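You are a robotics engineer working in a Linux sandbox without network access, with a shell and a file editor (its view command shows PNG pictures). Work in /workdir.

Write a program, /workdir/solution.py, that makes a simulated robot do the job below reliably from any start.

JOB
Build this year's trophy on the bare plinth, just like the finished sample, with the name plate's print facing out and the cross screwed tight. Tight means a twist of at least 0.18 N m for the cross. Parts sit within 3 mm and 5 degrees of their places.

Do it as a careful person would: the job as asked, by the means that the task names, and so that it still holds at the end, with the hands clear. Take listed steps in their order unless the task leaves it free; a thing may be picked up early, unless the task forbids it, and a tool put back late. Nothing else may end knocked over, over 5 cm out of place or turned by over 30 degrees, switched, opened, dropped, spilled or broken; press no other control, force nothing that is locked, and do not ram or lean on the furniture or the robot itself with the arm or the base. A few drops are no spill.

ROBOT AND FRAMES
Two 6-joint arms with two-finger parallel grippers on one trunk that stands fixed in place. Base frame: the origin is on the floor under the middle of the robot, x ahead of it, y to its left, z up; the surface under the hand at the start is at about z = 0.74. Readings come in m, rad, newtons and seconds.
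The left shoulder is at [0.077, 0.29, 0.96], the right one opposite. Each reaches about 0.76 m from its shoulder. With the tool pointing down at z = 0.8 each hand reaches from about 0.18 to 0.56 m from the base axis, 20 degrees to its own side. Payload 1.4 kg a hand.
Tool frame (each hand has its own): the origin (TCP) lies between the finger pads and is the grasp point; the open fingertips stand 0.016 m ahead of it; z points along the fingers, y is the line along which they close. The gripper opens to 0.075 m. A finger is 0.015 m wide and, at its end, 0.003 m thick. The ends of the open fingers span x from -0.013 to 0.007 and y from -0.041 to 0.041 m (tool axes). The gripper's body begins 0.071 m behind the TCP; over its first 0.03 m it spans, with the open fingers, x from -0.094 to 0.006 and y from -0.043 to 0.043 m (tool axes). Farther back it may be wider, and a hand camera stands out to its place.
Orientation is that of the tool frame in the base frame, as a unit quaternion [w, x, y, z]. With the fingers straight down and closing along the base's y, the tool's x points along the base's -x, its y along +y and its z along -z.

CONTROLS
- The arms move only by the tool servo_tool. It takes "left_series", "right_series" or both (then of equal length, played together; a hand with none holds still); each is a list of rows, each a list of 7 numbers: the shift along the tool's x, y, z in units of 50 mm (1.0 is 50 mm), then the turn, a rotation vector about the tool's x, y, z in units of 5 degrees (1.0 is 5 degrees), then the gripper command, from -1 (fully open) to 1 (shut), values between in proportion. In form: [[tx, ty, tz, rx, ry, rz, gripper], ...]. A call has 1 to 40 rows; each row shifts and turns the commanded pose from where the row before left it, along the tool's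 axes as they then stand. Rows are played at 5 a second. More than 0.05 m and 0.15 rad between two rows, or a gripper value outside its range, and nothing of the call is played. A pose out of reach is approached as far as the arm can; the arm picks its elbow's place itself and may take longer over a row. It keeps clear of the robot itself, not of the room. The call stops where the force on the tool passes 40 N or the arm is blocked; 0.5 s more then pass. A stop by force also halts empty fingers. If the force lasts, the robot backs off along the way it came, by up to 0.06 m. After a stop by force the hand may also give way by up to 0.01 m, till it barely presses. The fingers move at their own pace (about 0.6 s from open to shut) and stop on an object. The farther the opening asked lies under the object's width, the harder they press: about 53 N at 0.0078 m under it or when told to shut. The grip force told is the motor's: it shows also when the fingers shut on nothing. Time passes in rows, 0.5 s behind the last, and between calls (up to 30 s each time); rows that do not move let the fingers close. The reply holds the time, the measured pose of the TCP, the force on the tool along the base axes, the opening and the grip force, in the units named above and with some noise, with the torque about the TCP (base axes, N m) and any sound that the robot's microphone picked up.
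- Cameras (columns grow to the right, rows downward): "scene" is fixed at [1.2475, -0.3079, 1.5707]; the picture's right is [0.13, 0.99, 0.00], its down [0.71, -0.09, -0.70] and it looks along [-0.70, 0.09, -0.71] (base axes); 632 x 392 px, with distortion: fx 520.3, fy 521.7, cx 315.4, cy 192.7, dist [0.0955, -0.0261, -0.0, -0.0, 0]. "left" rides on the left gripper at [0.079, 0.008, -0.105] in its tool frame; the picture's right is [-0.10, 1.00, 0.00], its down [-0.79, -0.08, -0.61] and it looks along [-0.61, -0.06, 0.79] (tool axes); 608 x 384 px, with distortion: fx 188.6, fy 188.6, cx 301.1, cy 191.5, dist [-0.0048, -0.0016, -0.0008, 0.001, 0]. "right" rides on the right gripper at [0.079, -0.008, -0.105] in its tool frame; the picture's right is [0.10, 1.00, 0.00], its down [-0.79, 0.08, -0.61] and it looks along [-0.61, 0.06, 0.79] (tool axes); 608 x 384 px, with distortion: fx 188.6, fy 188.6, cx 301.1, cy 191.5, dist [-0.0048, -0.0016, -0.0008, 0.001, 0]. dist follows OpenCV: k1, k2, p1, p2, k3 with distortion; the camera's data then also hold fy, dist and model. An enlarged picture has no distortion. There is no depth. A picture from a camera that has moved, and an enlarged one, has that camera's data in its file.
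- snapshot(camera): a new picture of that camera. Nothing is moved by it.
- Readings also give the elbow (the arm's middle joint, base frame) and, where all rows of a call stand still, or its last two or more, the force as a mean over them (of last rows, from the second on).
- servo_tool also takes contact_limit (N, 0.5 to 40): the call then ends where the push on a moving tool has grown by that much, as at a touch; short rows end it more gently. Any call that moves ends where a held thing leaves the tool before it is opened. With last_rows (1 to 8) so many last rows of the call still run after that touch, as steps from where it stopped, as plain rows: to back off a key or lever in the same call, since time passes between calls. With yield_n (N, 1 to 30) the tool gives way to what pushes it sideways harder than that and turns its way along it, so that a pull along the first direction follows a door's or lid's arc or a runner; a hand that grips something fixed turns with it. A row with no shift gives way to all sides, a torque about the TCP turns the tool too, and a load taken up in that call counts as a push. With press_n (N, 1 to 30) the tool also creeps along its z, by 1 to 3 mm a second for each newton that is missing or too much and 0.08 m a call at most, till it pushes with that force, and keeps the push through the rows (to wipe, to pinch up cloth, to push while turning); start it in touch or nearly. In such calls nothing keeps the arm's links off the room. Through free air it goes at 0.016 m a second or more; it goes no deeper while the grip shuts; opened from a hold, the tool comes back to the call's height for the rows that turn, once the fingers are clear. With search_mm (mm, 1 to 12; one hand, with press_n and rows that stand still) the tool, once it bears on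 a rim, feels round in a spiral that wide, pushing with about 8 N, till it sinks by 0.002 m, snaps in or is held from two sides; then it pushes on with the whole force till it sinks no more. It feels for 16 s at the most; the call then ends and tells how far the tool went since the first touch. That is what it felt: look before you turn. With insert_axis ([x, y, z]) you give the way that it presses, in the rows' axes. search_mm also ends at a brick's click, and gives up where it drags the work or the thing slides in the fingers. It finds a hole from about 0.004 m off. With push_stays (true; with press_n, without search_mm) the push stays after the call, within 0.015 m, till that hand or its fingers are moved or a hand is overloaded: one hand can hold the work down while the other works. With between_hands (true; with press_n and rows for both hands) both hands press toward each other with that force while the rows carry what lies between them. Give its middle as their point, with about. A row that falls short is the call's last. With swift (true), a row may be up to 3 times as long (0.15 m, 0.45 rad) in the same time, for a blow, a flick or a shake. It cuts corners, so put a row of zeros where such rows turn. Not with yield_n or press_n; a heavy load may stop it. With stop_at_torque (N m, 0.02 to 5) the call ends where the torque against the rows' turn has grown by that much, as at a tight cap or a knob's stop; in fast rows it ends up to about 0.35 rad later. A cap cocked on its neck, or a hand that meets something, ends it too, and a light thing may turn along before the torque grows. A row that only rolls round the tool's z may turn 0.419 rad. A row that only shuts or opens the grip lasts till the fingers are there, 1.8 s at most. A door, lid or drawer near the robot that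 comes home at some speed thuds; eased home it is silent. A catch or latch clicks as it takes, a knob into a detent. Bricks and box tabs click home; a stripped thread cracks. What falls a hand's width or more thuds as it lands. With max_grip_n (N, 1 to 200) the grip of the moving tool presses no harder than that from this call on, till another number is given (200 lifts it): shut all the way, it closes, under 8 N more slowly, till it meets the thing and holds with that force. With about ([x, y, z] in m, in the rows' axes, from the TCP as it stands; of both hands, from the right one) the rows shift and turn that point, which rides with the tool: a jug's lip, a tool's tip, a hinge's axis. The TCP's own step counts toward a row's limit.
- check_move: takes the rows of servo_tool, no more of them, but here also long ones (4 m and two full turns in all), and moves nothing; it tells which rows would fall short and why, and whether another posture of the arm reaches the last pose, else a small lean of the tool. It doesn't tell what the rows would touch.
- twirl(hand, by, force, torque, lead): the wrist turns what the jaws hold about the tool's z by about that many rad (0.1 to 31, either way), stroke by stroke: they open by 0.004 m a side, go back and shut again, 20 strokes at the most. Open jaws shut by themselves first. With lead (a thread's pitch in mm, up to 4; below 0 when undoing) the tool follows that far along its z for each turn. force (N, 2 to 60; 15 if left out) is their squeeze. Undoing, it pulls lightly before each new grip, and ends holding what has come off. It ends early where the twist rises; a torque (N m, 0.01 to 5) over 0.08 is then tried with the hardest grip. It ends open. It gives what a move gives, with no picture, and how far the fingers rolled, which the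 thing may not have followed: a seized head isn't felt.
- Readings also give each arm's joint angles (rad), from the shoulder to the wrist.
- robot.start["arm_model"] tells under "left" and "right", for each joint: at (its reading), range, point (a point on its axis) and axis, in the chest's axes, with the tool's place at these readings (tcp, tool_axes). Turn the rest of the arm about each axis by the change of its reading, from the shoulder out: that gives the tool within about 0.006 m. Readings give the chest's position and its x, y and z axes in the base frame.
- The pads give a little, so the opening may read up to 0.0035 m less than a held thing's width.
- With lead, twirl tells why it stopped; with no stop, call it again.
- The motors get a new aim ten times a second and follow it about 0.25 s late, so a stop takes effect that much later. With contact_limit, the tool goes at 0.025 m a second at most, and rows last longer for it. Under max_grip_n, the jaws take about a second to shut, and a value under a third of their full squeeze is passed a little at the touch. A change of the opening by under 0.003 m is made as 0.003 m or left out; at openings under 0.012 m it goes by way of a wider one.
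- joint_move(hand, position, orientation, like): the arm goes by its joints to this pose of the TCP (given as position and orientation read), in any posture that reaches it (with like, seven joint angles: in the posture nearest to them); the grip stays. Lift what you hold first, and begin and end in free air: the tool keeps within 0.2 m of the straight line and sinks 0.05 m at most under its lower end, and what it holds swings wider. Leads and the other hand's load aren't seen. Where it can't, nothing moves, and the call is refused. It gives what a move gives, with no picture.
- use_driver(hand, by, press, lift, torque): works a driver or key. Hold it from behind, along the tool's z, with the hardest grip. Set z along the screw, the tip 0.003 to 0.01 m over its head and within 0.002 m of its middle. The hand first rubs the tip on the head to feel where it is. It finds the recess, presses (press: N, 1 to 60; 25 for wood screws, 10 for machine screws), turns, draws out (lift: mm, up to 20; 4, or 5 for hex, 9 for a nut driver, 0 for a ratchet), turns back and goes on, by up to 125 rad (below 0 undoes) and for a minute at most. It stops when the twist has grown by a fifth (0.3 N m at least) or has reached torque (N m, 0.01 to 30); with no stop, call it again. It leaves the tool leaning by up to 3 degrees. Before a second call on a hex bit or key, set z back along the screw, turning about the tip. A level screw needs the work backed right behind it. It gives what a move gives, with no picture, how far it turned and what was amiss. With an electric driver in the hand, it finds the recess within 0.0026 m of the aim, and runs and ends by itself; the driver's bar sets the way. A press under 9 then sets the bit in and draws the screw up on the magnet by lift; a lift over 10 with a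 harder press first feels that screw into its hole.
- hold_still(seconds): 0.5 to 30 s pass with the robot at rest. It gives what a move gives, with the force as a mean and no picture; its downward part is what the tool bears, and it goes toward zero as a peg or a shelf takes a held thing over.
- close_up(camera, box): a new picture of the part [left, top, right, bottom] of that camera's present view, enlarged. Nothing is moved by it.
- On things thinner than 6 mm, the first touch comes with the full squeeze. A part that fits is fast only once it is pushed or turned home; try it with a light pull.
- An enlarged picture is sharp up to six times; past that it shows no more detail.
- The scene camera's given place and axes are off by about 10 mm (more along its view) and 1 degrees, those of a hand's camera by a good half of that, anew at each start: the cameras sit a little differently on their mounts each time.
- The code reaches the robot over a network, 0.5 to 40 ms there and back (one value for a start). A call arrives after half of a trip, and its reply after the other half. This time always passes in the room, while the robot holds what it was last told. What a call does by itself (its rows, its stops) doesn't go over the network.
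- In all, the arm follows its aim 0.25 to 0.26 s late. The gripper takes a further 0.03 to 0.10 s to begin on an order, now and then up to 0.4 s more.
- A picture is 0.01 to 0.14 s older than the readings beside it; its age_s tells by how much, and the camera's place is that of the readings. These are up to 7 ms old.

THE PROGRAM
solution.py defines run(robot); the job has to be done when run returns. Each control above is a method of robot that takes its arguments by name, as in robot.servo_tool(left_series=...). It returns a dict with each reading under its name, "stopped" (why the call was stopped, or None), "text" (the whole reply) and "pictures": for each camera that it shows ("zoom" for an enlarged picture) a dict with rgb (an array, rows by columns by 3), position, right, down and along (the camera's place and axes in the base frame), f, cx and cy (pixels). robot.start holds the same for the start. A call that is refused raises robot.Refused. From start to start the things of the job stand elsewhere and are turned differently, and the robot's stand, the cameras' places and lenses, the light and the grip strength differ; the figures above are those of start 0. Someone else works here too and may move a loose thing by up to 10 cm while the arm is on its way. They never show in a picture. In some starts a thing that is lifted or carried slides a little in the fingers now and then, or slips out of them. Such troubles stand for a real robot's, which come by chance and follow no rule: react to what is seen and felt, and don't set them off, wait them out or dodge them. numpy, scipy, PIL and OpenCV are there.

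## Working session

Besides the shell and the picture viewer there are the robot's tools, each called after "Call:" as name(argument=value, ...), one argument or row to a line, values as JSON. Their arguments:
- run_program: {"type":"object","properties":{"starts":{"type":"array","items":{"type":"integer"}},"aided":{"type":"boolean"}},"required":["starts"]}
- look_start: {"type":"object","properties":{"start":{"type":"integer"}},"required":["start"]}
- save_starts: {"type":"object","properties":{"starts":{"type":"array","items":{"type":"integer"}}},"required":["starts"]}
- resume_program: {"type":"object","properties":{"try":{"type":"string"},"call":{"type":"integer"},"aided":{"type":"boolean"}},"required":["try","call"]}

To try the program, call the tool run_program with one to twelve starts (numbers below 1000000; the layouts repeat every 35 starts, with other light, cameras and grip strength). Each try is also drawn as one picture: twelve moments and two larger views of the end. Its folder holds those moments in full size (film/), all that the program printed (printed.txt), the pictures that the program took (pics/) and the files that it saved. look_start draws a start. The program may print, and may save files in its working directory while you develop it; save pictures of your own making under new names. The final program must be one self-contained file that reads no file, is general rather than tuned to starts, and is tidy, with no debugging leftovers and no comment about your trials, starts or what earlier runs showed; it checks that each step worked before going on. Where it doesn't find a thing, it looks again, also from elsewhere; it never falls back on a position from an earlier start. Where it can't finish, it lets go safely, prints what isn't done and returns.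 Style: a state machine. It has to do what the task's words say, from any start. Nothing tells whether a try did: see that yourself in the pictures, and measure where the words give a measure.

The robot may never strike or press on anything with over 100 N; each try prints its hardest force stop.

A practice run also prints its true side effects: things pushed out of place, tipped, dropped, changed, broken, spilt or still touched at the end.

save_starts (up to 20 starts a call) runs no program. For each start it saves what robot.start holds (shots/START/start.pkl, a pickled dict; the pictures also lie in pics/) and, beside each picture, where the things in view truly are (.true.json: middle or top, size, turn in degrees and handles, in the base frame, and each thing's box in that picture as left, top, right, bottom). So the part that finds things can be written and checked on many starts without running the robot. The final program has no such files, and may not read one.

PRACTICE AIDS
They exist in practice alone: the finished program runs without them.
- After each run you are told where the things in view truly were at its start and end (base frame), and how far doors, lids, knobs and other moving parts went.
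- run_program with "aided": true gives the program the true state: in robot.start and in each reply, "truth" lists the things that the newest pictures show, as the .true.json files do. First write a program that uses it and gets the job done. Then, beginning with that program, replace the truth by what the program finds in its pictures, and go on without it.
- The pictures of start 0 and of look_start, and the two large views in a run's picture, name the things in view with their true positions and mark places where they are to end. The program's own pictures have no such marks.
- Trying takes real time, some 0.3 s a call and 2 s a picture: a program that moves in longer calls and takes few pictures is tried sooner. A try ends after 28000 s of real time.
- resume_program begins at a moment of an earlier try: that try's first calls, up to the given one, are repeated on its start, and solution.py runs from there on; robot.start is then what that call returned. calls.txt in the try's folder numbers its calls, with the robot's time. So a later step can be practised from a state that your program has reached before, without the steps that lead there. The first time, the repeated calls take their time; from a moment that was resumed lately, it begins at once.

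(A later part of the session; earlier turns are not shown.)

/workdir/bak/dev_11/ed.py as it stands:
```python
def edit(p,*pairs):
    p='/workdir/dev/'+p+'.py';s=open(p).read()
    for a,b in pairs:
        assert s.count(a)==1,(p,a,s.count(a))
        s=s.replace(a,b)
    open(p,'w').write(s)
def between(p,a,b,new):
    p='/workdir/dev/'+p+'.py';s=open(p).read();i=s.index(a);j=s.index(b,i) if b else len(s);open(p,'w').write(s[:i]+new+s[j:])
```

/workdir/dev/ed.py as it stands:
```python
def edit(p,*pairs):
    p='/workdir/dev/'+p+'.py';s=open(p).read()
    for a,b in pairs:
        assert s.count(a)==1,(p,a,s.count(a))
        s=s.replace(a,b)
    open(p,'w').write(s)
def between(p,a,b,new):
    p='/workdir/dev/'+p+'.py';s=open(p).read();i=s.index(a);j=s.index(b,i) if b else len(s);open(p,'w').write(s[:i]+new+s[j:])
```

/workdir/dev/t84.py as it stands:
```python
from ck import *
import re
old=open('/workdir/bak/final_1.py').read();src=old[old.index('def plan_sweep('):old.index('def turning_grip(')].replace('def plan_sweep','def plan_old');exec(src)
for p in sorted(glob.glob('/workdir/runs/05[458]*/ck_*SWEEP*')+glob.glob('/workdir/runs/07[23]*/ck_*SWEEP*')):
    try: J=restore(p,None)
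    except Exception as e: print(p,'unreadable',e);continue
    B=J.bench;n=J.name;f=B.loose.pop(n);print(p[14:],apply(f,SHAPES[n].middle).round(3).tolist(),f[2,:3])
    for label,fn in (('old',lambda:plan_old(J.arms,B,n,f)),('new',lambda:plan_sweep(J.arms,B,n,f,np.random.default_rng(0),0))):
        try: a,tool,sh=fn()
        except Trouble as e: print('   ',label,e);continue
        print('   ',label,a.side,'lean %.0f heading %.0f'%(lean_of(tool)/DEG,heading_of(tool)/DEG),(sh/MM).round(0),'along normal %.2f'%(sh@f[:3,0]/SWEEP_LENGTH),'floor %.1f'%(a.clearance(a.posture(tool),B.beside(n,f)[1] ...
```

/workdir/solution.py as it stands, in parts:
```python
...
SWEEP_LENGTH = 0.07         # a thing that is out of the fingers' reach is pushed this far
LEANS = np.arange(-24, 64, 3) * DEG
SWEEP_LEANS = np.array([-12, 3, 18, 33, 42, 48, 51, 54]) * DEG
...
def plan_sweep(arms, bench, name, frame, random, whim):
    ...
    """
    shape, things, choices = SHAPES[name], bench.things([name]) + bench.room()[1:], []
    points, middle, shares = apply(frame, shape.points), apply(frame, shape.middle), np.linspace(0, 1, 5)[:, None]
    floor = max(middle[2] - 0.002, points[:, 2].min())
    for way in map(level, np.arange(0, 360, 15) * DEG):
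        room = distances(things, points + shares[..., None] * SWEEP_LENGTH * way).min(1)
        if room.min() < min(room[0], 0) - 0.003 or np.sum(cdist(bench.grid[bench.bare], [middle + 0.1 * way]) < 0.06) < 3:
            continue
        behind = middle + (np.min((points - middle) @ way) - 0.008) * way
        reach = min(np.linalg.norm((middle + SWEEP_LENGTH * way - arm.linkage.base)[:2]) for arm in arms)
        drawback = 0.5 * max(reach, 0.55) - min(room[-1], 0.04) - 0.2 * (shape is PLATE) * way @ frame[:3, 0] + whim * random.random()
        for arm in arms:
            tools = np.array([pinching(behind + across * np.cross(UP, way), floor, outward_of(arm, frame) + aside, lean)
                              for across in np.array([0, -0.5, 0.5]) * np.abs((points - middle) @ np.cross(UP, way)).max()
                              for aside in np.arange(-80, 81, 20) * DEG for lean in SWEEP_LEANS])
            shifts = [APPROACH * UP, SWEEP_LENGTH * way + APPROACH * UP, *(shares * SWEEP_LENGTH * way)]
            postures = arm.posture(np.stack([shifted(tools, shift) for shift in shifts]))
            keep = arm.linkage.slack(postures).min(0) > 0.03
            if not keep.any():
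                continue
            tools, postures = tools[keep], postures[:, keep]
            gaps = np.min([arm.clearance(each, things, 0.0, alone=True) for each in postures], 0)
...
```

View /workdir/runs/074_start543/film.png

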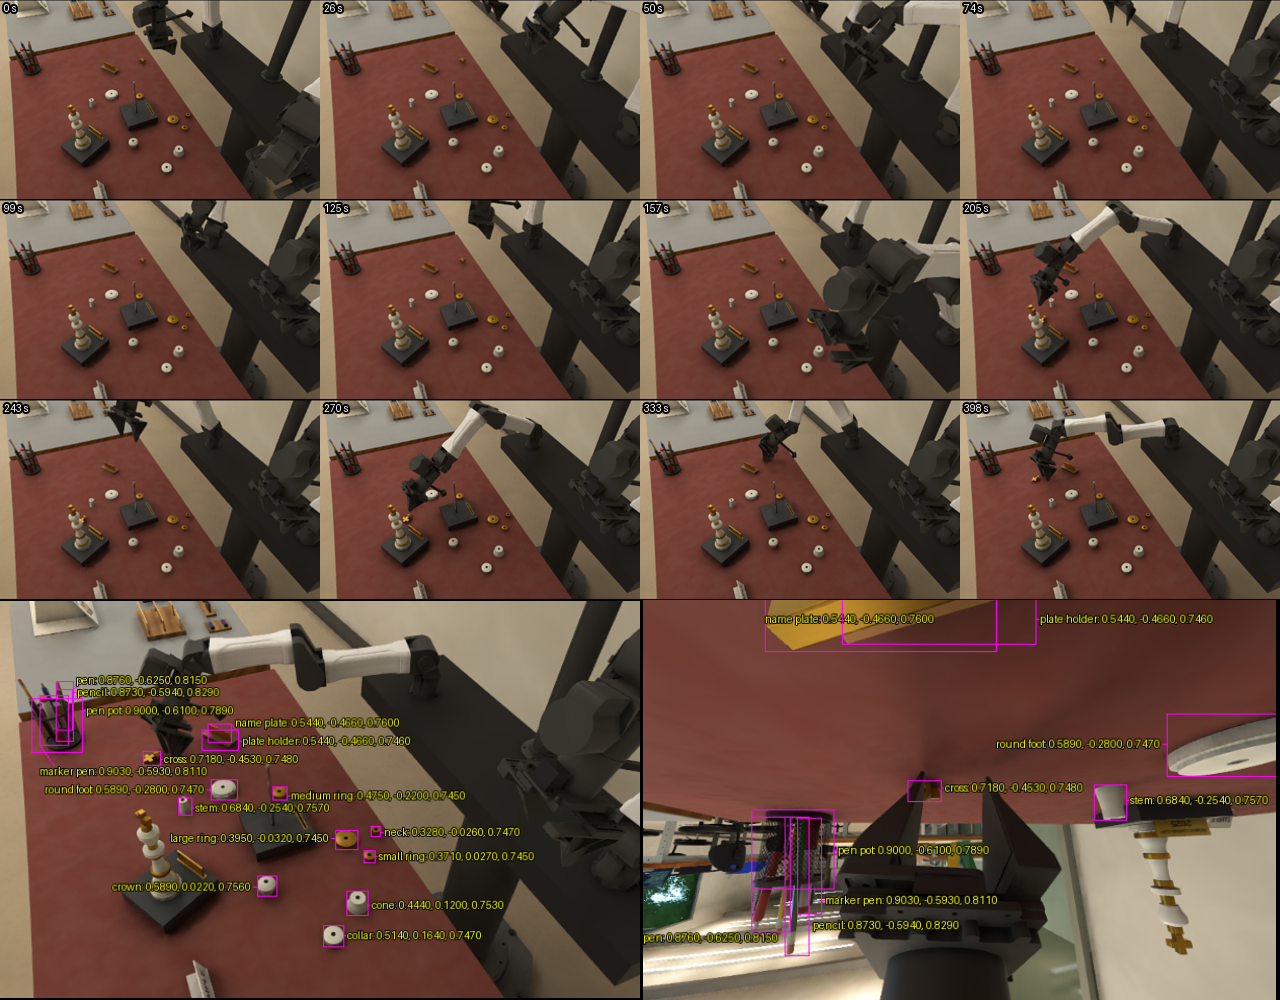

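```bash
cd /workdir/dev && python3 - <<'E'
from ed import *
edit('g_plan',('''        behind = middle + (np.min((points - middle) @ way) - 0.008) * way
        reach = min(np.linalg.norm((middle + SWEEP_LENGTH * way - arm.linkage.base)[:2]) for arm in arms)
''','''        reach = min(np.linalg.norm((middle + SWEEP_LENGTH * way - arm.linkage.base)[:2]) for arm in arms)
        if reach > FARTHEST:
            continue
        behind = middle + (np.min((points - middle) @ way) - 0.008) * way
'''),
('''LEANS = np.arange(-24''','''FARTHEST = 0.68             # from a shoulder; beyond this no hand can take a thing off the table
LEANS = np.arange(-24'''))
E
OMP_NUM_THREADS=1 python3 t84.py | grep -v old | tail -40; cd ..; python3 build.py; diff bak/final_1.py solution.py; python3 -m py_compile solution.py; rm -rf __pycache__; cp solution.py bak/final_2.py; mkdir -p bak/dev_12; cp dev/?_*.py bak/dev_12/
```

```text
054_start221/ck_0153_SWEEP_name_plate.pkl [0.528, 0.017, 0.754] [ 0.9  -0.41 -0.14]
    new left lean 33 heading -53 [ 35. -61.   0.] along normal 0.23 floor 16.8
055_start221/ck_0174_SWEEP_name_plate.pkl [0.537, 0.011, 0.737] [1. 0. 0.]
    new right lean 42 heading 94 [ -0. -70.   0.] along normal -0.00 floor 0.8
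055_start221/ck_0344_SWEEP_name_plate.pkl [0.461, -0.364, 0.753] [ 0.06 -0.01 -1.  ]
    new right lean 3 heading 51 [-18. -68.   0.] along normal 0.99 floor 15.8
058_start112/ck_0341_SWEEP_name_plate.pkl [0.375, -0.24, 0.755] [ 0.07 -0.   -1.  ]
    new right lean -12 heading 91 [ 35. -61.   0.] along normal 1.00 floor 15.3
058_start119/ck_0247_SWEEP_name_plate.pkl [0.212, -0.44, 0.754] [ 0.02  0.02 -1.  ]
    new right lean 3 heading 17 [ 35. -61.   0.] along normal 0.95 floor 10.5
058_start122/ck_0251_SWEEP_name_plate.pkl [0.459, 0.319, 0.756] [-0.01  0.01 -1.  ]
    new left lean 3 heading -77 [18. 68.  0.] along normal 1.00 floor 15.4
072_start434/ck_0161_SWEEP_cross.pkl [0.667, -0.066, 0.747] [ 0.    0.99 -0.14]
    new right lean 51 heading 40 [-68. -18.   0.] along normal 0.80 floor 6.5
072_start434/ck_0180_SWEEP_cross.pkl [0.704, -0.101, 0.747] [-0.    0.99 -0.14]
    new right lean 51 heading 18 [-49. -49.   0.] along normal -0.86 floor 6.5
073_start473/ck_0168_SWEEP_cross.pkl [0.734, -0.198, 0.746] [-0.    0.99 -0.14]
    new right lean 54 heading 8 [-68.  18.   0.] along normal 0.53 floor 5.3
073_start473/ck_0187_SWEEP_cross.pkl [0.742, -0.197, 0.746] [ 0.    0.99 -0.14]
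    new right lean 54 heading 8 [-61.  35.   0.] along normal 0.74 floor 5.5
073_start473/ck_0204_SWEEP_cross.pkl [0.743, -0.197, 0.746] [-0.    0.99 -0.14]
    new right lean 54 heading 8 [-61.  35.   0.] along normal 0.73 floor 5.5
073_start473/ck_0227_SWEEP_cross.pkl [0.741, -0.197, 0.746] [-0.    0.99 -0.14]
    new right lean 54 heading 8 [-61.  35.   0.] along normal 0.74 floor 5.5
073_start473/ck_0244_SWEEP_cross.pkl [0.735, -0.198, 0.747] [-0.    0.99 -0.14]
    new right lean 54 heading 8 [-68.  18.   0.] along normal 0.52 floor 6.4
073_start475/ck_0161_SWEEP_cross.pkl [0.712, 0.232, 0.747] [-0.    0.99 -0.14]
    new no hand can get at the cross
073_start475/ck_0176_SWEEP_cross.pkl [0.786, 0.307, 0.747] [ 0.    0.99 -0.14]
    new no hand can get at the cross
073_start475/ck_0190_SWEEP_cross.pkl [0.782, 0.302, 0.747] [-0.    0.99 -0.14]
    new no hand can get at the cross
073_start475/ck_0204_SWEEP_cross.pkl [0.782, 0.302, 0.747] [-0.    0.99 -0.14]
    new no hand can get at the cross
073_start475/ck_0218_SWEEP_cross.pkl [0.782, 0.301, 0.747] [-0.    0.99 -0.14]
    new no hand can get at the cross
073_start475/ck_0232_SWEEP_cross.pkl [0.782, 0.301, 0.747] [-0.    0.99 -0.14]
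    new no hand can get at the cross
unused: []
undefined: set()
long: [] lines 2635
suspect: []
1313a1314
> FARTHEST = 0.68             # from a shoulder; beyond this no hand can take a thing off the table
1314a1316
> SWEEP_LEANS = np.array([-12, 3, 18, 33, 42, 48, 51, 54]) * DEG
1618c1620
< def plan_sweep(arms, bench, name, frame):
---
> def plan_sweep(arms, bench, name, frame, random, whim):
1621c1623
<     A plate that stands is pushed over onto its back.
---
>     A plate that stands is pushed over onto its back. The greater the whim, the more the way is left to chance.
1629a1632,1634
>         reach = min(np.linalg.norm((middle + SWEEP_LENGTH * way - arm.linkage.base)[:2]) for arm in arms)
>         if reach > FARTHEST:
>             continue
1630a1636
>         drawback = 0.5 * max(reach, 0.55) - min(room[-1], 0.04) - 0.2 * (shape is PLATE) * way @ frame[:3, 0] + whim * random.random()
1634c1640
<                               for aside in np.arange(-80, 81, 20) * DEG for lean in LEANS[4::5]])
---
>                               for aside in np.arange(-80, 81, 20) * DEG for lean in SWEEP_LEANS])
1638,1643c1644,1653
<             if keep.any():
<                 gaps = np.min([arm.clearance(each, things, 0.0, alone=True) for each in postures[:, keep]], 0)
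<                 gaps = np.minimum(gaps, arm.clearance(postures[2, keep], [solid(shape, frame)], 0.0, alone=True) + 0.004)
<                 costs = (np.linalg.norm(tools[keep] @ np.r_[PAD_POINT, 1] - np.r_[behind, 1], axis=1) - 6 * np.minimum(gaps, 0.008)
<                          - min(room[-1], 0.04) - 0.2 * (shape is PLATE) * way @ frame[:3, 0])
<                 choices += [(cost, arm, tool, SWEEP_LENGTH * way) for cost, tool, gap in zip(costs, tools[keep], gaps) if gap > 0.001]
---
>             if not keep.any():
>                 continue
>             tools, postures = tools[keep], postures[:, keep]
>             gaps = np.min([arm.clearance(each, things, 0.0, alone=True) for each in postures], 0)
>             gaps = np.minimum(gaps, arm.clearance(postures[2], [solid(shape, frame)], 0.0, alone=True) + 0.004)
>             heights = arm.clearance(postures[2], bench.beside(name, frame)[1], 0.0, alone=True)
>             costs = (drawback + np.linalg.norm(tools @ np.r_[PAD_POINT, 1] - np.r_[behind, 1], axis=1)
>                      - 6 * np.minimum(gaps, 0.008) - 6 * np.minimum(heights, 0.003))
>             choices += [(costs[index], arm, tools[index], SWEEP_LENGTH * way)
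>                         for index in np.flatnonzero((gaps > 0.001) & (heights > -0.001))]
2174c2184
<         arm, tool, shift = plan_sweep(self.arms, bench, name, frame)
---
>         arm, tool, shift = plan_sweep(self.arms, bench, name, frame, self.lookout.random, 0.01 * max(self.fumbles - 2, 0))
2181c2191,2194
<         tool = shifted(tool, (bench.loose.pop(name) - frame)[:3, 3])
---
>         tool = shifted(tool, (bench.loose[name] - frame)[:3, 3])
>         if not workable(arm, [tool, shifted(tool, shift)], (0, APPROACH), 0.015).all():
>             return State.CHOOSE
>         del bench.loose[name]
```

Call:
run_program(
  starts=[20011,21347,22690,23018,24455,25873,26102,27561,28934,29207,30786,31423],
)

```text
start 20011: the program ran to its end; ended at 1505 s after 1006 calls; force stops 0; side effects: none; picture: runs/075_start20011/film.png
truly, at the start (base frame, m): round foot middle [0.369, -0.356, 0.747], turned 27.0 degrees; large ring middle [0.286, -0.17, 0.745], turned 47.0 degrees; cone middle [0.274, 0.072, 0.753], turned 122.0 degrees; medium ring middle [0.59, -0.184, 0.745], turned 166.0 degrees; stem middle [0.258, -0.3, 0.757], turned -38.0 degrees; small ring middle [0.421, 0.145, 0.745], turned -77.0 degrees; collar middle [0.29, -0.069, 0.747], turned -17.0 degrees; neck middle [0.327, -0.289, 0.747], turned -9.0 degrees; crown middle [0.394, 0.087, 0.756], turned -131.0 degrees; name plate middle [0.528, -0.39, 0.76], turned -109.0 degrees; cross middle [0.43, 0.015, 0.748], turned -39.0 degrees; bare plinth middle [0.42, -0.11, 0.84], turned -90.0 degrees; plate holder middle [0.528, -0.39, 0.746], turned -109.0 degrees
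truly, at the end (base frame, m): round foot middle [0.428, -0.11, 0.777], turned 98.0 degrees; large ring middle [0.428, -0.11, 0.789], turned 62.0 degrees; cone middle [0.428, -0.11, 0.807], turned 149.0 degrees; medium ring middle [0.429, -0.111, 0.824], turned 177.0 degrees; stem middle [0.429, -0.11, 0.846], turned 60.0 degrees; small ring middle [0.428, -0.111, 0.868], turned -77.0 degrees; collar middle [0.429, -0.11, 0.88], turned -55.0 degrees; neck middle [0.429, -0.11, 0.894], turned 53.0 degrees; crown middle [0.428, -0.111, 0.917], turned -157.0 degrees; name plate middle [0.368, -0.109, 0.778], turned -90.0 degrees; cross middle [0.428, -0.11, 0.952], turned -108.0 degrees; bare plinth middle [0.42, -0.11, 0.84], turned -90.0 degrees; plate holder middle [0.527, -0.39, 0.746], turned -109.0 degrees
The trophy is built and its cross is tight.

start 21347: the program ran to its end; ended at 1423 s after 949 calls; force stops 0; side effects: none; picture: runs/075_start21347/film.png
truly, at the start (base frame, m): round foot middle [0.402, -0.218, 0.747], turned 129.0 degrees; large ring middle [0.37, -0.121, 0.745], turned -139.0 degrees; cone middle [0.39, 0.239, 0.753], turned -124.0 degrees; medium ring middle [0.491, -0.198, 0.745], turned -143.0 degrees; stem middle [0.297, -0.361, 0.757], turned 76.0 degrees; small ring middle [0.462, 0.162, 0.745], turned -133.0 degrees; collar middle [0.518, 0.115, 0.747], turned -25.0 degrees; neck middle [0.611, -0.068, 0.747], turned -112.0 degrees; crown middle [0.521, 0.197, 0.756], turned 33.0 degrees; name plate middle [0.58, -0.336, 0.76], turned -85.0 degrees; cross middle [0.331, -0.026, 0.748], turned -130.0 degrees; plate holder middle [0.58, -0.336, 0.746], turned -85.0 degrees
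truly, at the end (base frame, m): round foot middle [0.478, -0.01, 0.777], turned 149.0 degrees; large ring middle [0.478, -0.01, 0.789], turned -135.0 degrees; cone middle [0.478, -0.01, 0.807], turned -150.0 degrees; medium ring middle [0.478, -0.01, 0.824], turned -125.0 degrees; stem middle [0.479, -0.01, 0.846], turned 163.0 degrees; small ring middle [0.478, -0.01, 0.868], turned -156.0 degrees; collar middle [0.479, -0.01, 0.88], turned -62.0 degrees; neck middle [0.478, -0.01, 0.894], turned -109.0 degrees; crown middle [0.478, -0.01, 0.917], turned 0.0 degrees; name plate middle [0.418, -0.009, 0.778], turned -90.0 degrees; cross middle [0.478, -0.01, 0.952], turned -26.0 degrees
The trophy is built and its cross is tight.

start 22690: the program ran to its end; ended at 1465 s after 958 calls; force stops 0; side effects: none; picture: runs/075_start22690/film.png
truly, at the start (base frame, m): round foot middle [0.487, -0.119, 0.747], turned 8.0 degrees; large ring middle [0.585, -0.019, 0.745], turned 72.0 degrees; cone middle [0.357, 0.175, 0.753], turned 94.0 degrees; medium ring middle [0.563, -0.335, 0.745], turned 57.0 degrees; stem middle [0.593, -0.113, 0.757], turned -168.0 degrees; small ring middle [0.416, 0.328, 0.745], turned -59.0 degrees; collar middle [0.638, 0.27, 0.747], turned 93.0 degrees; neck middle [0.323, -0.089, 0.747], turned 36.0 degrees; crown middle [0.335, -0.011, 0.756], turned 158.0 degrees; name plate middle [0.462, -0.271, 0.76], turned -81.0 degrees; cross middle [0.61, 0.176, 0.748], turned -150.0 degrees; plate holder middle [0.462, -0.271, 0.746], turned -81.0 degrees; bare plinth middle [0.47, 0.09, 0.84], turned -90.0 degrees
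truly, at the end (base frame, m): round foot middle [0.478, 0.09, 0.777], turned 28.0 degrees; large ring middle [0.478, 0.09, 0.789], turned 71.0 degrees; cone middle [0.479, 0.09, 0.807], turned 89.0 degrees; medium ring middle [0.478, 0.089, 0.824], turned 101.0 degrees; stem middle [0.479, 0.09, 0.846], turned -148.0 degrees; small ring middle [0.479, 0.09, 0.868], turned -96.0 degrees; collar middle [0.478, 0.089, 0.88], turned 63.0 degrees; neck middle [0.479, 0.09, 0.894], turned 18.0 degrees; crown middle [0.478, 0.089, 0.917], turned 145.0 degrees; name plate middle [0.418, 0.091, 0.778], turned -90.0 degrees; cross middle [0.478, 0.09, 0.952], turned -97.0 degrees; plate holder middle [0.462, -0.272, 0.746], turned -81.0 degrees; bare plinth middle [0.47, 0.09, 0.84], turned -90.0 degrees
Trouble in SET_DOWN: the left arm was stopped (stopped in row 6 (left hand): the held thing left the tool; the commanded pose is now the measured one)
The trophy is built and its cross is tight.

start 23018: the program ran to its end; ended at 765 s after 728 calls; force stops 0; side effects: none; picture: runs/075_start23018/film.png
truly, at the start (base frame, m): round foot middle [0.428, -0.47, 0.747], turned 25.0 degrees; large ring middle [0.475, 0.165, 0.745], turned 170.0 degrees; cone middle [0.339, 0.054, 0.753], turned -127.0 degrees; medium ring middle [0.325, -0.056, 0.745], turned -69.0 degrees; stem middle [0.287, -0.127, 0.757], turned 42.0 degrees; small ring middle [0.419, 0.161, 0.745], turned -85.0 degrees; collar middle [0.609, 0.036, 0.747], turned 166.0 degrees; neck middle [0.397, -0.202, 0.747], turned -146.0 degrees; crown middle [0.536, 0.268, 0.756], turned -76.0 degrees; name plate middle [0.537, -0.252, 0.76], turned -88.0 degrees; cross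 middle [0.503, 0.092, 0.748], turned 78.0 degrees; bare plinth middle [0.47, -0.06, 0.84], turned -90.0 degrees; plate holder middle [0.537, -0.252, 0.746], turned -88.0 degrees
truly, at the end (base frame, m): round foot middle [0.501, -0.074, 0.777], turned 73.0 degrees; large ring middle [0.475, 0.165, 0.745], turned 170.0 degrees; cone middle [0.339, 0.054, 0.753], turned -127.0 degrees; medium ring middle [0.325, -0.056, 0.745], turned -69.0 degrees; stem middle [0.287, -0.127, 0.757], turned 42.0 degrees; small ring middle [0.419, 0.161, 0.745], turned -85.0 degrees; collar middle [0.609, 0.036, 0.747], turned 166.0 degrees; neck middle [0.397, -0.202, 0.747], turned -146.0 degrees; crown middle [0.536, 0.268, 0.756], turned -76.0 degrees; name plate middle [0.444, -0.096, 0.778], turned -68.0 degrees; cross middle [0.503, 0.092, 0.748], turned 78.0 degrees; plate holder middle [0.537, -0.252, 0.746], turned -88.0 degrees; bare plinth middle [0.493, -0.077, 0.84], turned -68.0 degrees
Trouble in VERIFY: the plinth is not where it was
Trouble in RECOVER: the plinth was not found
Trouble in RECOVER: the plinth was not found
Trouble in RECOVER: the plinth was not found
Trouble in RECOVER: the plinth was not found
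Trouble in RECOVER: the plinth was not found
Trouble in RECOVER: the plinth was not found
Trouble in RECOVER: the plinth was not found
Trouble in RECOVER: the plinth was not found
Trouble in RECOVER: the plinth was not found
Trouble in RECOVER: the plinth was not found
Trouble in RECOVER: the plinth was not found
Trouble in RECOVER: the plinth was not found
Trouble in RECOVER: the plinth was not found
Trouble in RECOVER: the plinth was not found
Trouble in RECOVER: the plinth was not found
Trouble in RECOVER: the plinth was not found
Not done: the large ring is not in its place; the cone is not in its place; the medium ring is not in its place; the stem is not in its place; the small ring is not in its place; the collar is not in its place; the neck is not in its place; the crown is not in its place; the cross is not in its place; the cross is not screwed tight

start 24455: the program ran to its end; ended at 1453 s after 946 calls; force stops 0; side effects: none; picture: runs/075_start24455/film.png
truly, at the start (base frame, m): round foot middle [0.333, -0.205, 0.747], turned 24.0 degrees; large ring middle [0.297, 0.162, 0.745], turned -70.0 degrees; cone middle [0.358, 0.234, 0.753], turned -123.0 degrees; medium ring middle [0.325, -0.083, 0.745], turned 89.0 degrees; stem middle [0.591, -0.31, 0.757], turned -166.0 degrees; small ring middle [0.51, 0.142, 0.745], turned -146.0 degrees; collar middle [0.251, 0.348, 0.747], turned 103.0 degrees; neck middle [0.684, -0.138, 0.747], turned -100.0 degrees; crown middle [0.389, 0.351, 0.756], turned 125.0 degrees; name plate middle [0.455, -0.316, 0.76], turned -95.0 degrees; cross middle [0.619, 0.127, 0.748], turned -108.0 degrees; plate holder middle [0.455, -0.316, 0.746], turned -95.0 degrees; bare plinth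 middle [0.42, 0.04, 0.84], turned -90.0 degrees; sample sign middle [0.652, 0.33, 0.76], turned -90.0 degrees
truly, at the end (base frame, m): round foot middle [0.429, 0.04, 0.777], turned 32.0 degrees; large ring middle [0.428, 0.04, 0.789], turned -92.0 degrees; cone middle [0.428, 0.04, 0.807], turned -118.0 degrees; medium ring middle [0.428, 0.041, 0.824], turned 89.0 degrees; stem middle [0.429, 0.04, 0.846], turned -128.0 degrees; small ring middle [0.428, 0.04, 0.868], turned -137.0 degrees; collar middle [0.428, 0.04, 0.88], turned -28.0 degrees; neck middle [0.429, 0.04, 0.894], turned -80.0 degrees; crown middle [0.428, 0.04, 0.917], turned 71.0 degrees; name plate middle [0.368, 0.041, 0.778], turned -90.0 degrees; cross middle [0.428, 0.04, 0.952], turned -18.0 degrees; plate holder middle [0.456, -0.316, 0.746], turned -95.0 degrees; bare plinth middle [0.42, 0.04, 0.84], turned -90.0 degrees
The trophy is built and its cross is tight.

start 25873: the program ran to its end; ended at 1428 s after 925 calls; force stops 0; side effects: none; picture: runs/075_start25873/film.png
truly, at the start (base frame, m): round foot middle [0.277, 0.048, 0.747], turned -111.0 degrees; large ring middle [0.559, 0.088, 0.745], turned 10.0 degrees; cone middle [0.365, 0.2, 0.753], turned -3.0 degrees; medium ring middle [0.338, -0.258, 0.745], turned -6.0 degrees; stem middle [0.4, -0.208, 0.757], turned 57.0 degrees; small ring middle [0.353, 0.314, 0.745], turned -58.0 degrees; collar middle [0.358, -0.078, 0.747], turned 101.0 degrees; neck middle [0.353, 0.146, 0.747], turned -50.0 degrees; crown middle [0.405, 0.388, 0.756], turned 153.0 degrees; name plate middle [0.615, -0.217, 0.76], turned -69.0 degrees; cross middle [0.423, 0.177, 0.748], turned 3.0 degrees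; bare plinth middle [0.42, 0.04, 0.84], turned -90.0 degrees; sample sign middle [0.653, 0.33, 0.76], turned -90.0 degrees
truly, at the end (base frame, m): round foot middle [0.428, 0.04, 0.777], turned -137.0 degrees; large ring middle [0.428, 0.04, 0.789], turned -2.0 degrees; cone middle [0.428, 0.04, 0.807], turned -7.0 degrees; medium ring middle [0.428, 0.04, 0.824], turned -4.0 degrees; stem middle [0.428, 0.04, 0.846], turned 80.0 degrees; small ring middle [0.428, 0.04, 0.868], turned -132.0 degrees; collar middle [0.429, 0.04, 0.88], turned 100.0 degrees; neck middle [0.428, 0.04, 0.894], turned -50.0 degrees; crown middle [0.429, 0.04, 0.917], turned 94.0 degrees; name plate middle [0.368, 0.041, 0.778], turned -90.0 degrees; cross middle [0.428, 0.04, 0.952], turned -95.0 degrees; bare plinth middle [0.42, 0.04, 0.84], turned -90.0 degrees
The trophy is built and its cross is tight.

start 26102: the program ran to its end; ended at 1449 s after 935 calls; force stops 0; side effects: none; picture: runs/075_start26102/film.png
truly, at the start (base frame, m): round foot middle [0.462, -0.186, 0.747], turned -53.0 degrees; large ring middle [0.372, 0.051, 0.745], turned 103.0 degrees; cone middle [0.222, 0.263, 0.753], turned -69.0 degrees; medium ring middle [0.666, -0.396, 0.745], turned 18.0 degrees; stem middle [0.248, -0.102, 0.757], turned -4.0 degrees; small ring middle [0.435, 0.215, 0.745], turned 66.0 degrees; collar middle [0.281, 0.149, 0.747], turned -100.0 degrees; neck middle [0.7, -0.219, 0.747], turned -147.0 degrees; crown middle [0.285, -0.045, 0.756], turned 163.0 degrees; name plate middle [0.475, -0.423, 0.76], turned -113.0 degrees; cross middle [0.268, -0.379, 0.748], turned 45.0 degrees; bare plinth middle [0.42, -0.06, 0.84],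 turned -90.0 degrees; plate holder middle [0.475, -0.423, 0.746], turned -113.0 degrees; finished trophy middle [0.58, 0.011, 0.857], turned -94.0 degrees
truly, at the end (base frame, m): round foot middle [0.429, -0.06, 0.777], turned -42.0 degrees; large ring middle [0.428, -0.06, 0.789], turned 111.0 degrees; cone middle [0.429, -0.06, 0.807], turned -176.0 degrees; medium ring middle [0.428, -0.06, 0.824], turned 57.0 degrees; stem middle [0.429, -0.061, 0.846], turned -46.0 degrees; small ring middle [0.429, -0.061, 0.868], turned 29.0 degrees; collar middle [0.428, -0.061, 0.88], turned -86.0 degrees; neck middle [0.428, -0.061, 0.894], turned -128.0 degrees; crown middle [0.428, -0.061, 0.917], turned 126.0 degrees; name plate middle [0.368, -0.059, 0.778], turned -90.0 degrees; cross middle [0.428, -0.06, 0.952], turned -26.0 degrees; plate holder middle [0.476, -0.423, 0.746], turned -112.0 degrees; bare plinth middle [0.42, -0.06, 0.84], turned -90.0 degrees
The trophy is built and its cross is tight.

start 27561: the program ran to its end; ended at 1413 s after 938 calls; force stops 0; side effects: none; picture: runs/075_start27561/film.png
truly, at the start (base frame, m): round foot middle [0.463, -0.046, 0.747], turned -137.0 degrees; large ring middle [0.508, 0.226, 0.745], turned -108.0 degrees; cone middle [0.264, 0.023, 0.753], turned -37.0 degrees; medium ring middle [0.265, -0.117, 0.745], turned 147.0 degrees; stem middle [0.601, -0.284, 0.757], turned 38.0 degrees; small ring middle [0.285, 0.167, 0.745], turned 129.0 degrees; collar middle [0.365, 0.211, 0.747], turned -90.0 degrees; neck middle [0.698, -0.134, 0.747], turned 5.0 degrees; crown middle [0.545, -0.057, 0.756], turned 19.0 degrees; name plate middle [0.398, -0.255, 0.76], turned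 -119.0 degrees; cross middle [0.535, 0.158, 0.748], turned 149.0 degrees; bare plinth middle [0.42, 0.09, 0.84], turned -90.0 degrees; plate holder middle [0.398, -0.255, 0.746], turned -119.0 degrees; finished trophy middle [0.648, 0.15, 0.857], turned -88.0 degrees
truly, at the end (base frame, m): round foot middle [0.428, 0.09, 0.777], turned -123.0 degrees; large ring middle [0.428, 0.09, 0.789], turned -130.0 degrees; cone middle [0.428, 0.09, 0.807], turned 15.0 degrees; medium ring middle [0.428, 0.09, 0.824], turned 116.0 degrees; stem middle [0.428, 0.09, 0.846], turned 80.0 degrees; small ring middle [0.429, 0.09, 0.868], turned 170.0 degrees; collar middle [0.428, 0.09, 0.88], turned -110.0 degrees; neck middle [0.428, 0.09, 0.894], turned 31.0 degrees; crown middle [0.428, 0.09, 0.917], turned 32.0 degrees; name plate middle [0.368, 0.091, 0.778], turned -90.0 degrees; cross middle [0.428, 0.09, 0.952], turned -14.0 degrees; plate holder middle [0.4, -0.254, 0.746], turned -119.0 degrees; bare plinth middle [0.42, 0.09, 0.84], turned -90.0 degrees
The trophy is built and its cross is tight.

start 28934: the program ran to its end; ended at 1412 s after 948 calls; force stops 0; side effects: none; picture: runs/075_start28934/film.png
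truly, at the start (base frame, m): round foot middle [0.41, -0.278, 0.747], turned -130.0 degrees; large ring middle [0.409, 0.212, 0.745], turned -133.0 degrees; cone middle [0.563, 0.218, 0.753], turned 2.0 degrees; medium ring middle [0.615, -0.255, 0.745], turned -58.0 degrees; stem middle [0.476, -0.155, 0.757], turned -172.0 degrees; small ring middle [0.3, 0.298, 0.745], turned 110.0 degrees; collar middle [0.338, 0.136, 0.747], turned -11.0 degrees; neck middle [0.545, -0.051, 0.747], turned 26.0 degrees; crown middle [0.574, 0.025, 0.756], turned -22.0 degrees; name plate middle [0.519, -0.298, 0.76], turned -70.0 degrees; cross middle [0.477, 0.121, 0.748], turned 41.0 degrees; plate holder middle [0.519, -0.298, 0.746], turned -70.0 degrees
truly, at the end (base frame, m): round foot middle [0.428, -0.011, 0.777], turned -97.0 degrees; large ring middle [0.428, -0.01, 0.789], turned -159.0 degrees; cone middle [0.428, -0.01, 0.807], turned -31.0 degrees; medium ring middle [0.428, -0.01, 0.824], turned -28.0 degrees; stem middle [0.429, -0.01, 0.846], turned -155.0 degrees; small ring middle [0.429, -0.01, 0.868], turned 126.0 degrees; collar middle [0.429, -0.01, 0.88], turned -11.0 degrees; neck middle [0.429, -0.01, 0.894], turned 30.0 degrees; crown middle [0.428, -0.011, 0.917], turned -44.0 degrees; name plate middle [0.368, -0.009, 0.778], turned -90.0 degrees; cross middle [0.428, -0.01, 0.952], turned -101.0 degrees; plate holder middle [0.519, -0.299, 0.746], turned -70.0 degrees
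The trophy is built and its cross is tight.

start 29207: the program ran to its end; ended at 1563 s after 1031 calls; force stops 0; side effects: none; picture: runs/075_start29207/film.png
truly, at the start (base frame, m): round foot middle [0.493, -0.231, 0.747], turned -114.0 degrees; large ring middle [0.347, 0.299, 0.745], turned -11.0 degrees; cone middle [0.562, 0.157, 0.753], turned 50.0 degrees; medium ring middle [0.384, -0.144, 0.745], turned -103.0 degrees; stem middle [0.212, -0.336, 0.757], turned -47.0 degrees; small ring middle [0.215, 0.004, 0.745], turned 41.0 degrees; collar middle [0.314, 0.127, 0.747], turned 117.0 degrees; neck middle [0.501, -0.002, 0.747], turned 57.0 degrees; crown middle [0.195, 0.127, 0.756], turned -143.0 degrees; name plate middle [0.35, -0.293, 0.76], turned -90.0 degrees; cross middle [0.294, -0.207, 0.748], turned -43.0 degrees; bare plinth middle [0.37, -0.01, 0.84], turned -90.0 degrees; plate holder middle [0.35, -0.293, 0.746], turned -90.0 degrees; sample sign middle [0.603, 0.28, 0.76], turned -90.0 degrees
truly, at the end (base frame, m): round foot middle [0.378, -0.01, 0.777], turned -81.0 degrees; large ring middle [0.378, -0.01, 0.789], turned -10.0 degrees; cone middle [0.378, -0.01, 0.807], turned -10.0 degrees; medium ring middle [0.378, -0.01, 0.824], turned -89.0 degrees; stem middle [0.378, -0.01, 0.846], turned -2.0 degrees; small ring middle [0.378, -0.011, 0.868], turned 130.0 degrees; collar middle [0.379, -0.01, 0.88], turned 131.0 degrees; neck middle [0.378, -0.011, 0.894], turned 40.0 degrees; crown middle [0.378, -0.011, 0.917], turned 166.0 degrees; name plate middle [0.318, -0.01, 0.778], turned -90.0 degrees; cross middle [0.378, -0.01, 0.952], turned -23.0 degrees; plate holder middle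 [0.351, -0.293, 0.746], turned -90.0 degrees; bare plinth middle [0.37, -0.01, 0.84], turned -90.0 degrees; sample sign middle [0.603, 0.28, 0.76], turned -90.0 degrees
The trophy is built and its cross is tight.

start 30786: the program ran to its end; ended at 1366 s after 887 calls; force stops 0; side effects: none; picture: runs/075_start30786/film.png
truly, at the start (base frame, m): round foot middle [0.261, -0.385, 0.747], turned 89.0 degrees; large ring middle [0.379, 0.221, 0.745], turned 139.0 degrees; cone middle [0.27, 0.294, 0.753], turned 4.0 degrees; medium ring middle [0.291, -0.04, 0.745], turned -161.0 degrees; stem middle [0.502, -0.472, 0.757], turned 117.0 degrees; small ring middle [0.341, 0.063, 0.745], turned -60.0 degrees; collar middle [0.511, 0.003, 0.747], turned -28.0 degrees; neck middle [0.4, 0.074, 0.747], turned 148.0 degrees; crown middle [0.577, -0.11, 0.756], turned -14.0 degrees; name plate middle [0.619, -0.423, 0.76], turned -67.0 degrees; cross middle [0.375, -0.266, 0.748], turned -31.0 degrees; bare plinth middle [0.42, -0.11, 0.84], turned -90.0 degrees; plate holder middle [0.619, -0.423, 0.746], turned -67.0 degrees
truly, at the end (base frame, m): round foot middle [0.428, -0.11, 0.777], turned -145.0 degrees; large ring middle [0.429, -0.111, 0.789], turned 104.0 degrees; cone middle [0.429, -0.111, 0.807], turned 32.0 degrees; medium ring middle [0.428, -0.11, 0.824], turned 161.0 degrees; stem middle [0.429, -0.11, 0.846], turned 164.0 degrees; small ring middle [0.429, -0.11, 0.868], turned -72.0 degrees; collar middle [0.429, -0.111, 0.88], turned -49.0 degrees; neck middle [0.429, -0.111, 0.894], turned 126.0 degrees; crown middle [0.429, -0.111, 0.917], turned -33.0 degrees; name plate middle [0.368, -0.109, 0.778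], turned -90.0 degrees; cross middle [0.428, -0.11, 0.952], turned -37.0 degrees; bare plinth middle [0.42, -0.11, 0.84], turned -90.0 degrees
The trophy is built and its cross is tight.

start 31423: the program ran to its end; ended at 1510 s after 1000 calls; force stops 0; side effects: none; picture: runs/075_start31423/film.png
truly, at the start (base frame, m): round foot middle [0.279, -0.089, 0.747], turned -22.0 degrees; large ring middle [0.282, 0.039, 0.745], turned -166.0 degrees; cone middle [0.441, 0.217, 0.753], turned -128.0 degrees; medium ring middle [0.539, -0.047, 0.745], turned 84.0 degrees; stem middle [0.462, -0.163, 0.757], turned -72.0 degrees; small ring middle [0.57, 0.077, 0.745], turned 43.0 degrees; collar middle [0.548, 0.138, 0.747], turned -116.0 degrees; neck middle [0.338, -0.345, 0.747], turned 74.0 degrees; crown middle [0.427, 0.315, 0.756], turned -122.0 degrees; name plate middle [0.541, -0.232, 0.76], turned -74.0 degrees; cross middle [0.25, -0.25, 0.748], turned -137.0 degrees; bare plinth middle [0.42, -0.06, 0.84], turned -90.0 degrees; plate holder middle [0.541, -0.232, 0.746], turned -74.0 degrees; sample sign middle [0.653, 0.23, 0.76], turned -90.0 degrees
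truly, at the end (base frame, m): round foot middle [0.428, -0.06, 0.777], turned 10.0 degrees; large ring middle [0.429, -0.061, 0.789], turned 154.0 degrees; cone middle [0.428, -0.06, 0.807], turned -162.0 degrees; medium ring middle [0.428, -0.06, 0.824], turned 10.0 degrees; stem middle [0.429, -0.06, 0.846], turned -62.0 degrees; small ring middle [0.428, -0.061, 0.868], turned 30.0 degrees; collar middle [0.429, -0.061, 0.88], turned -150.0 degrees; neck middle [0.429, -0.06, 0.894], turned 63.0 degrees; crown middle [0.428, -0.061, 0.917], turned -177.0 degrees; name plate middle [0.368, -0.059, 0.778], turned -90.0 degrees; cross middle [0.428, -0.06, 0.952], turned -105.0 degrees; bare plinth middle [0.42, -0.06, 0.84], turned -90.0 degrees; plate holder middle [0.541, -0.232, 0.746], turned -74.0 degrees
Trouble in VERIFY: the name plate is not in its place
The trophy is built and its cross is tight.
```

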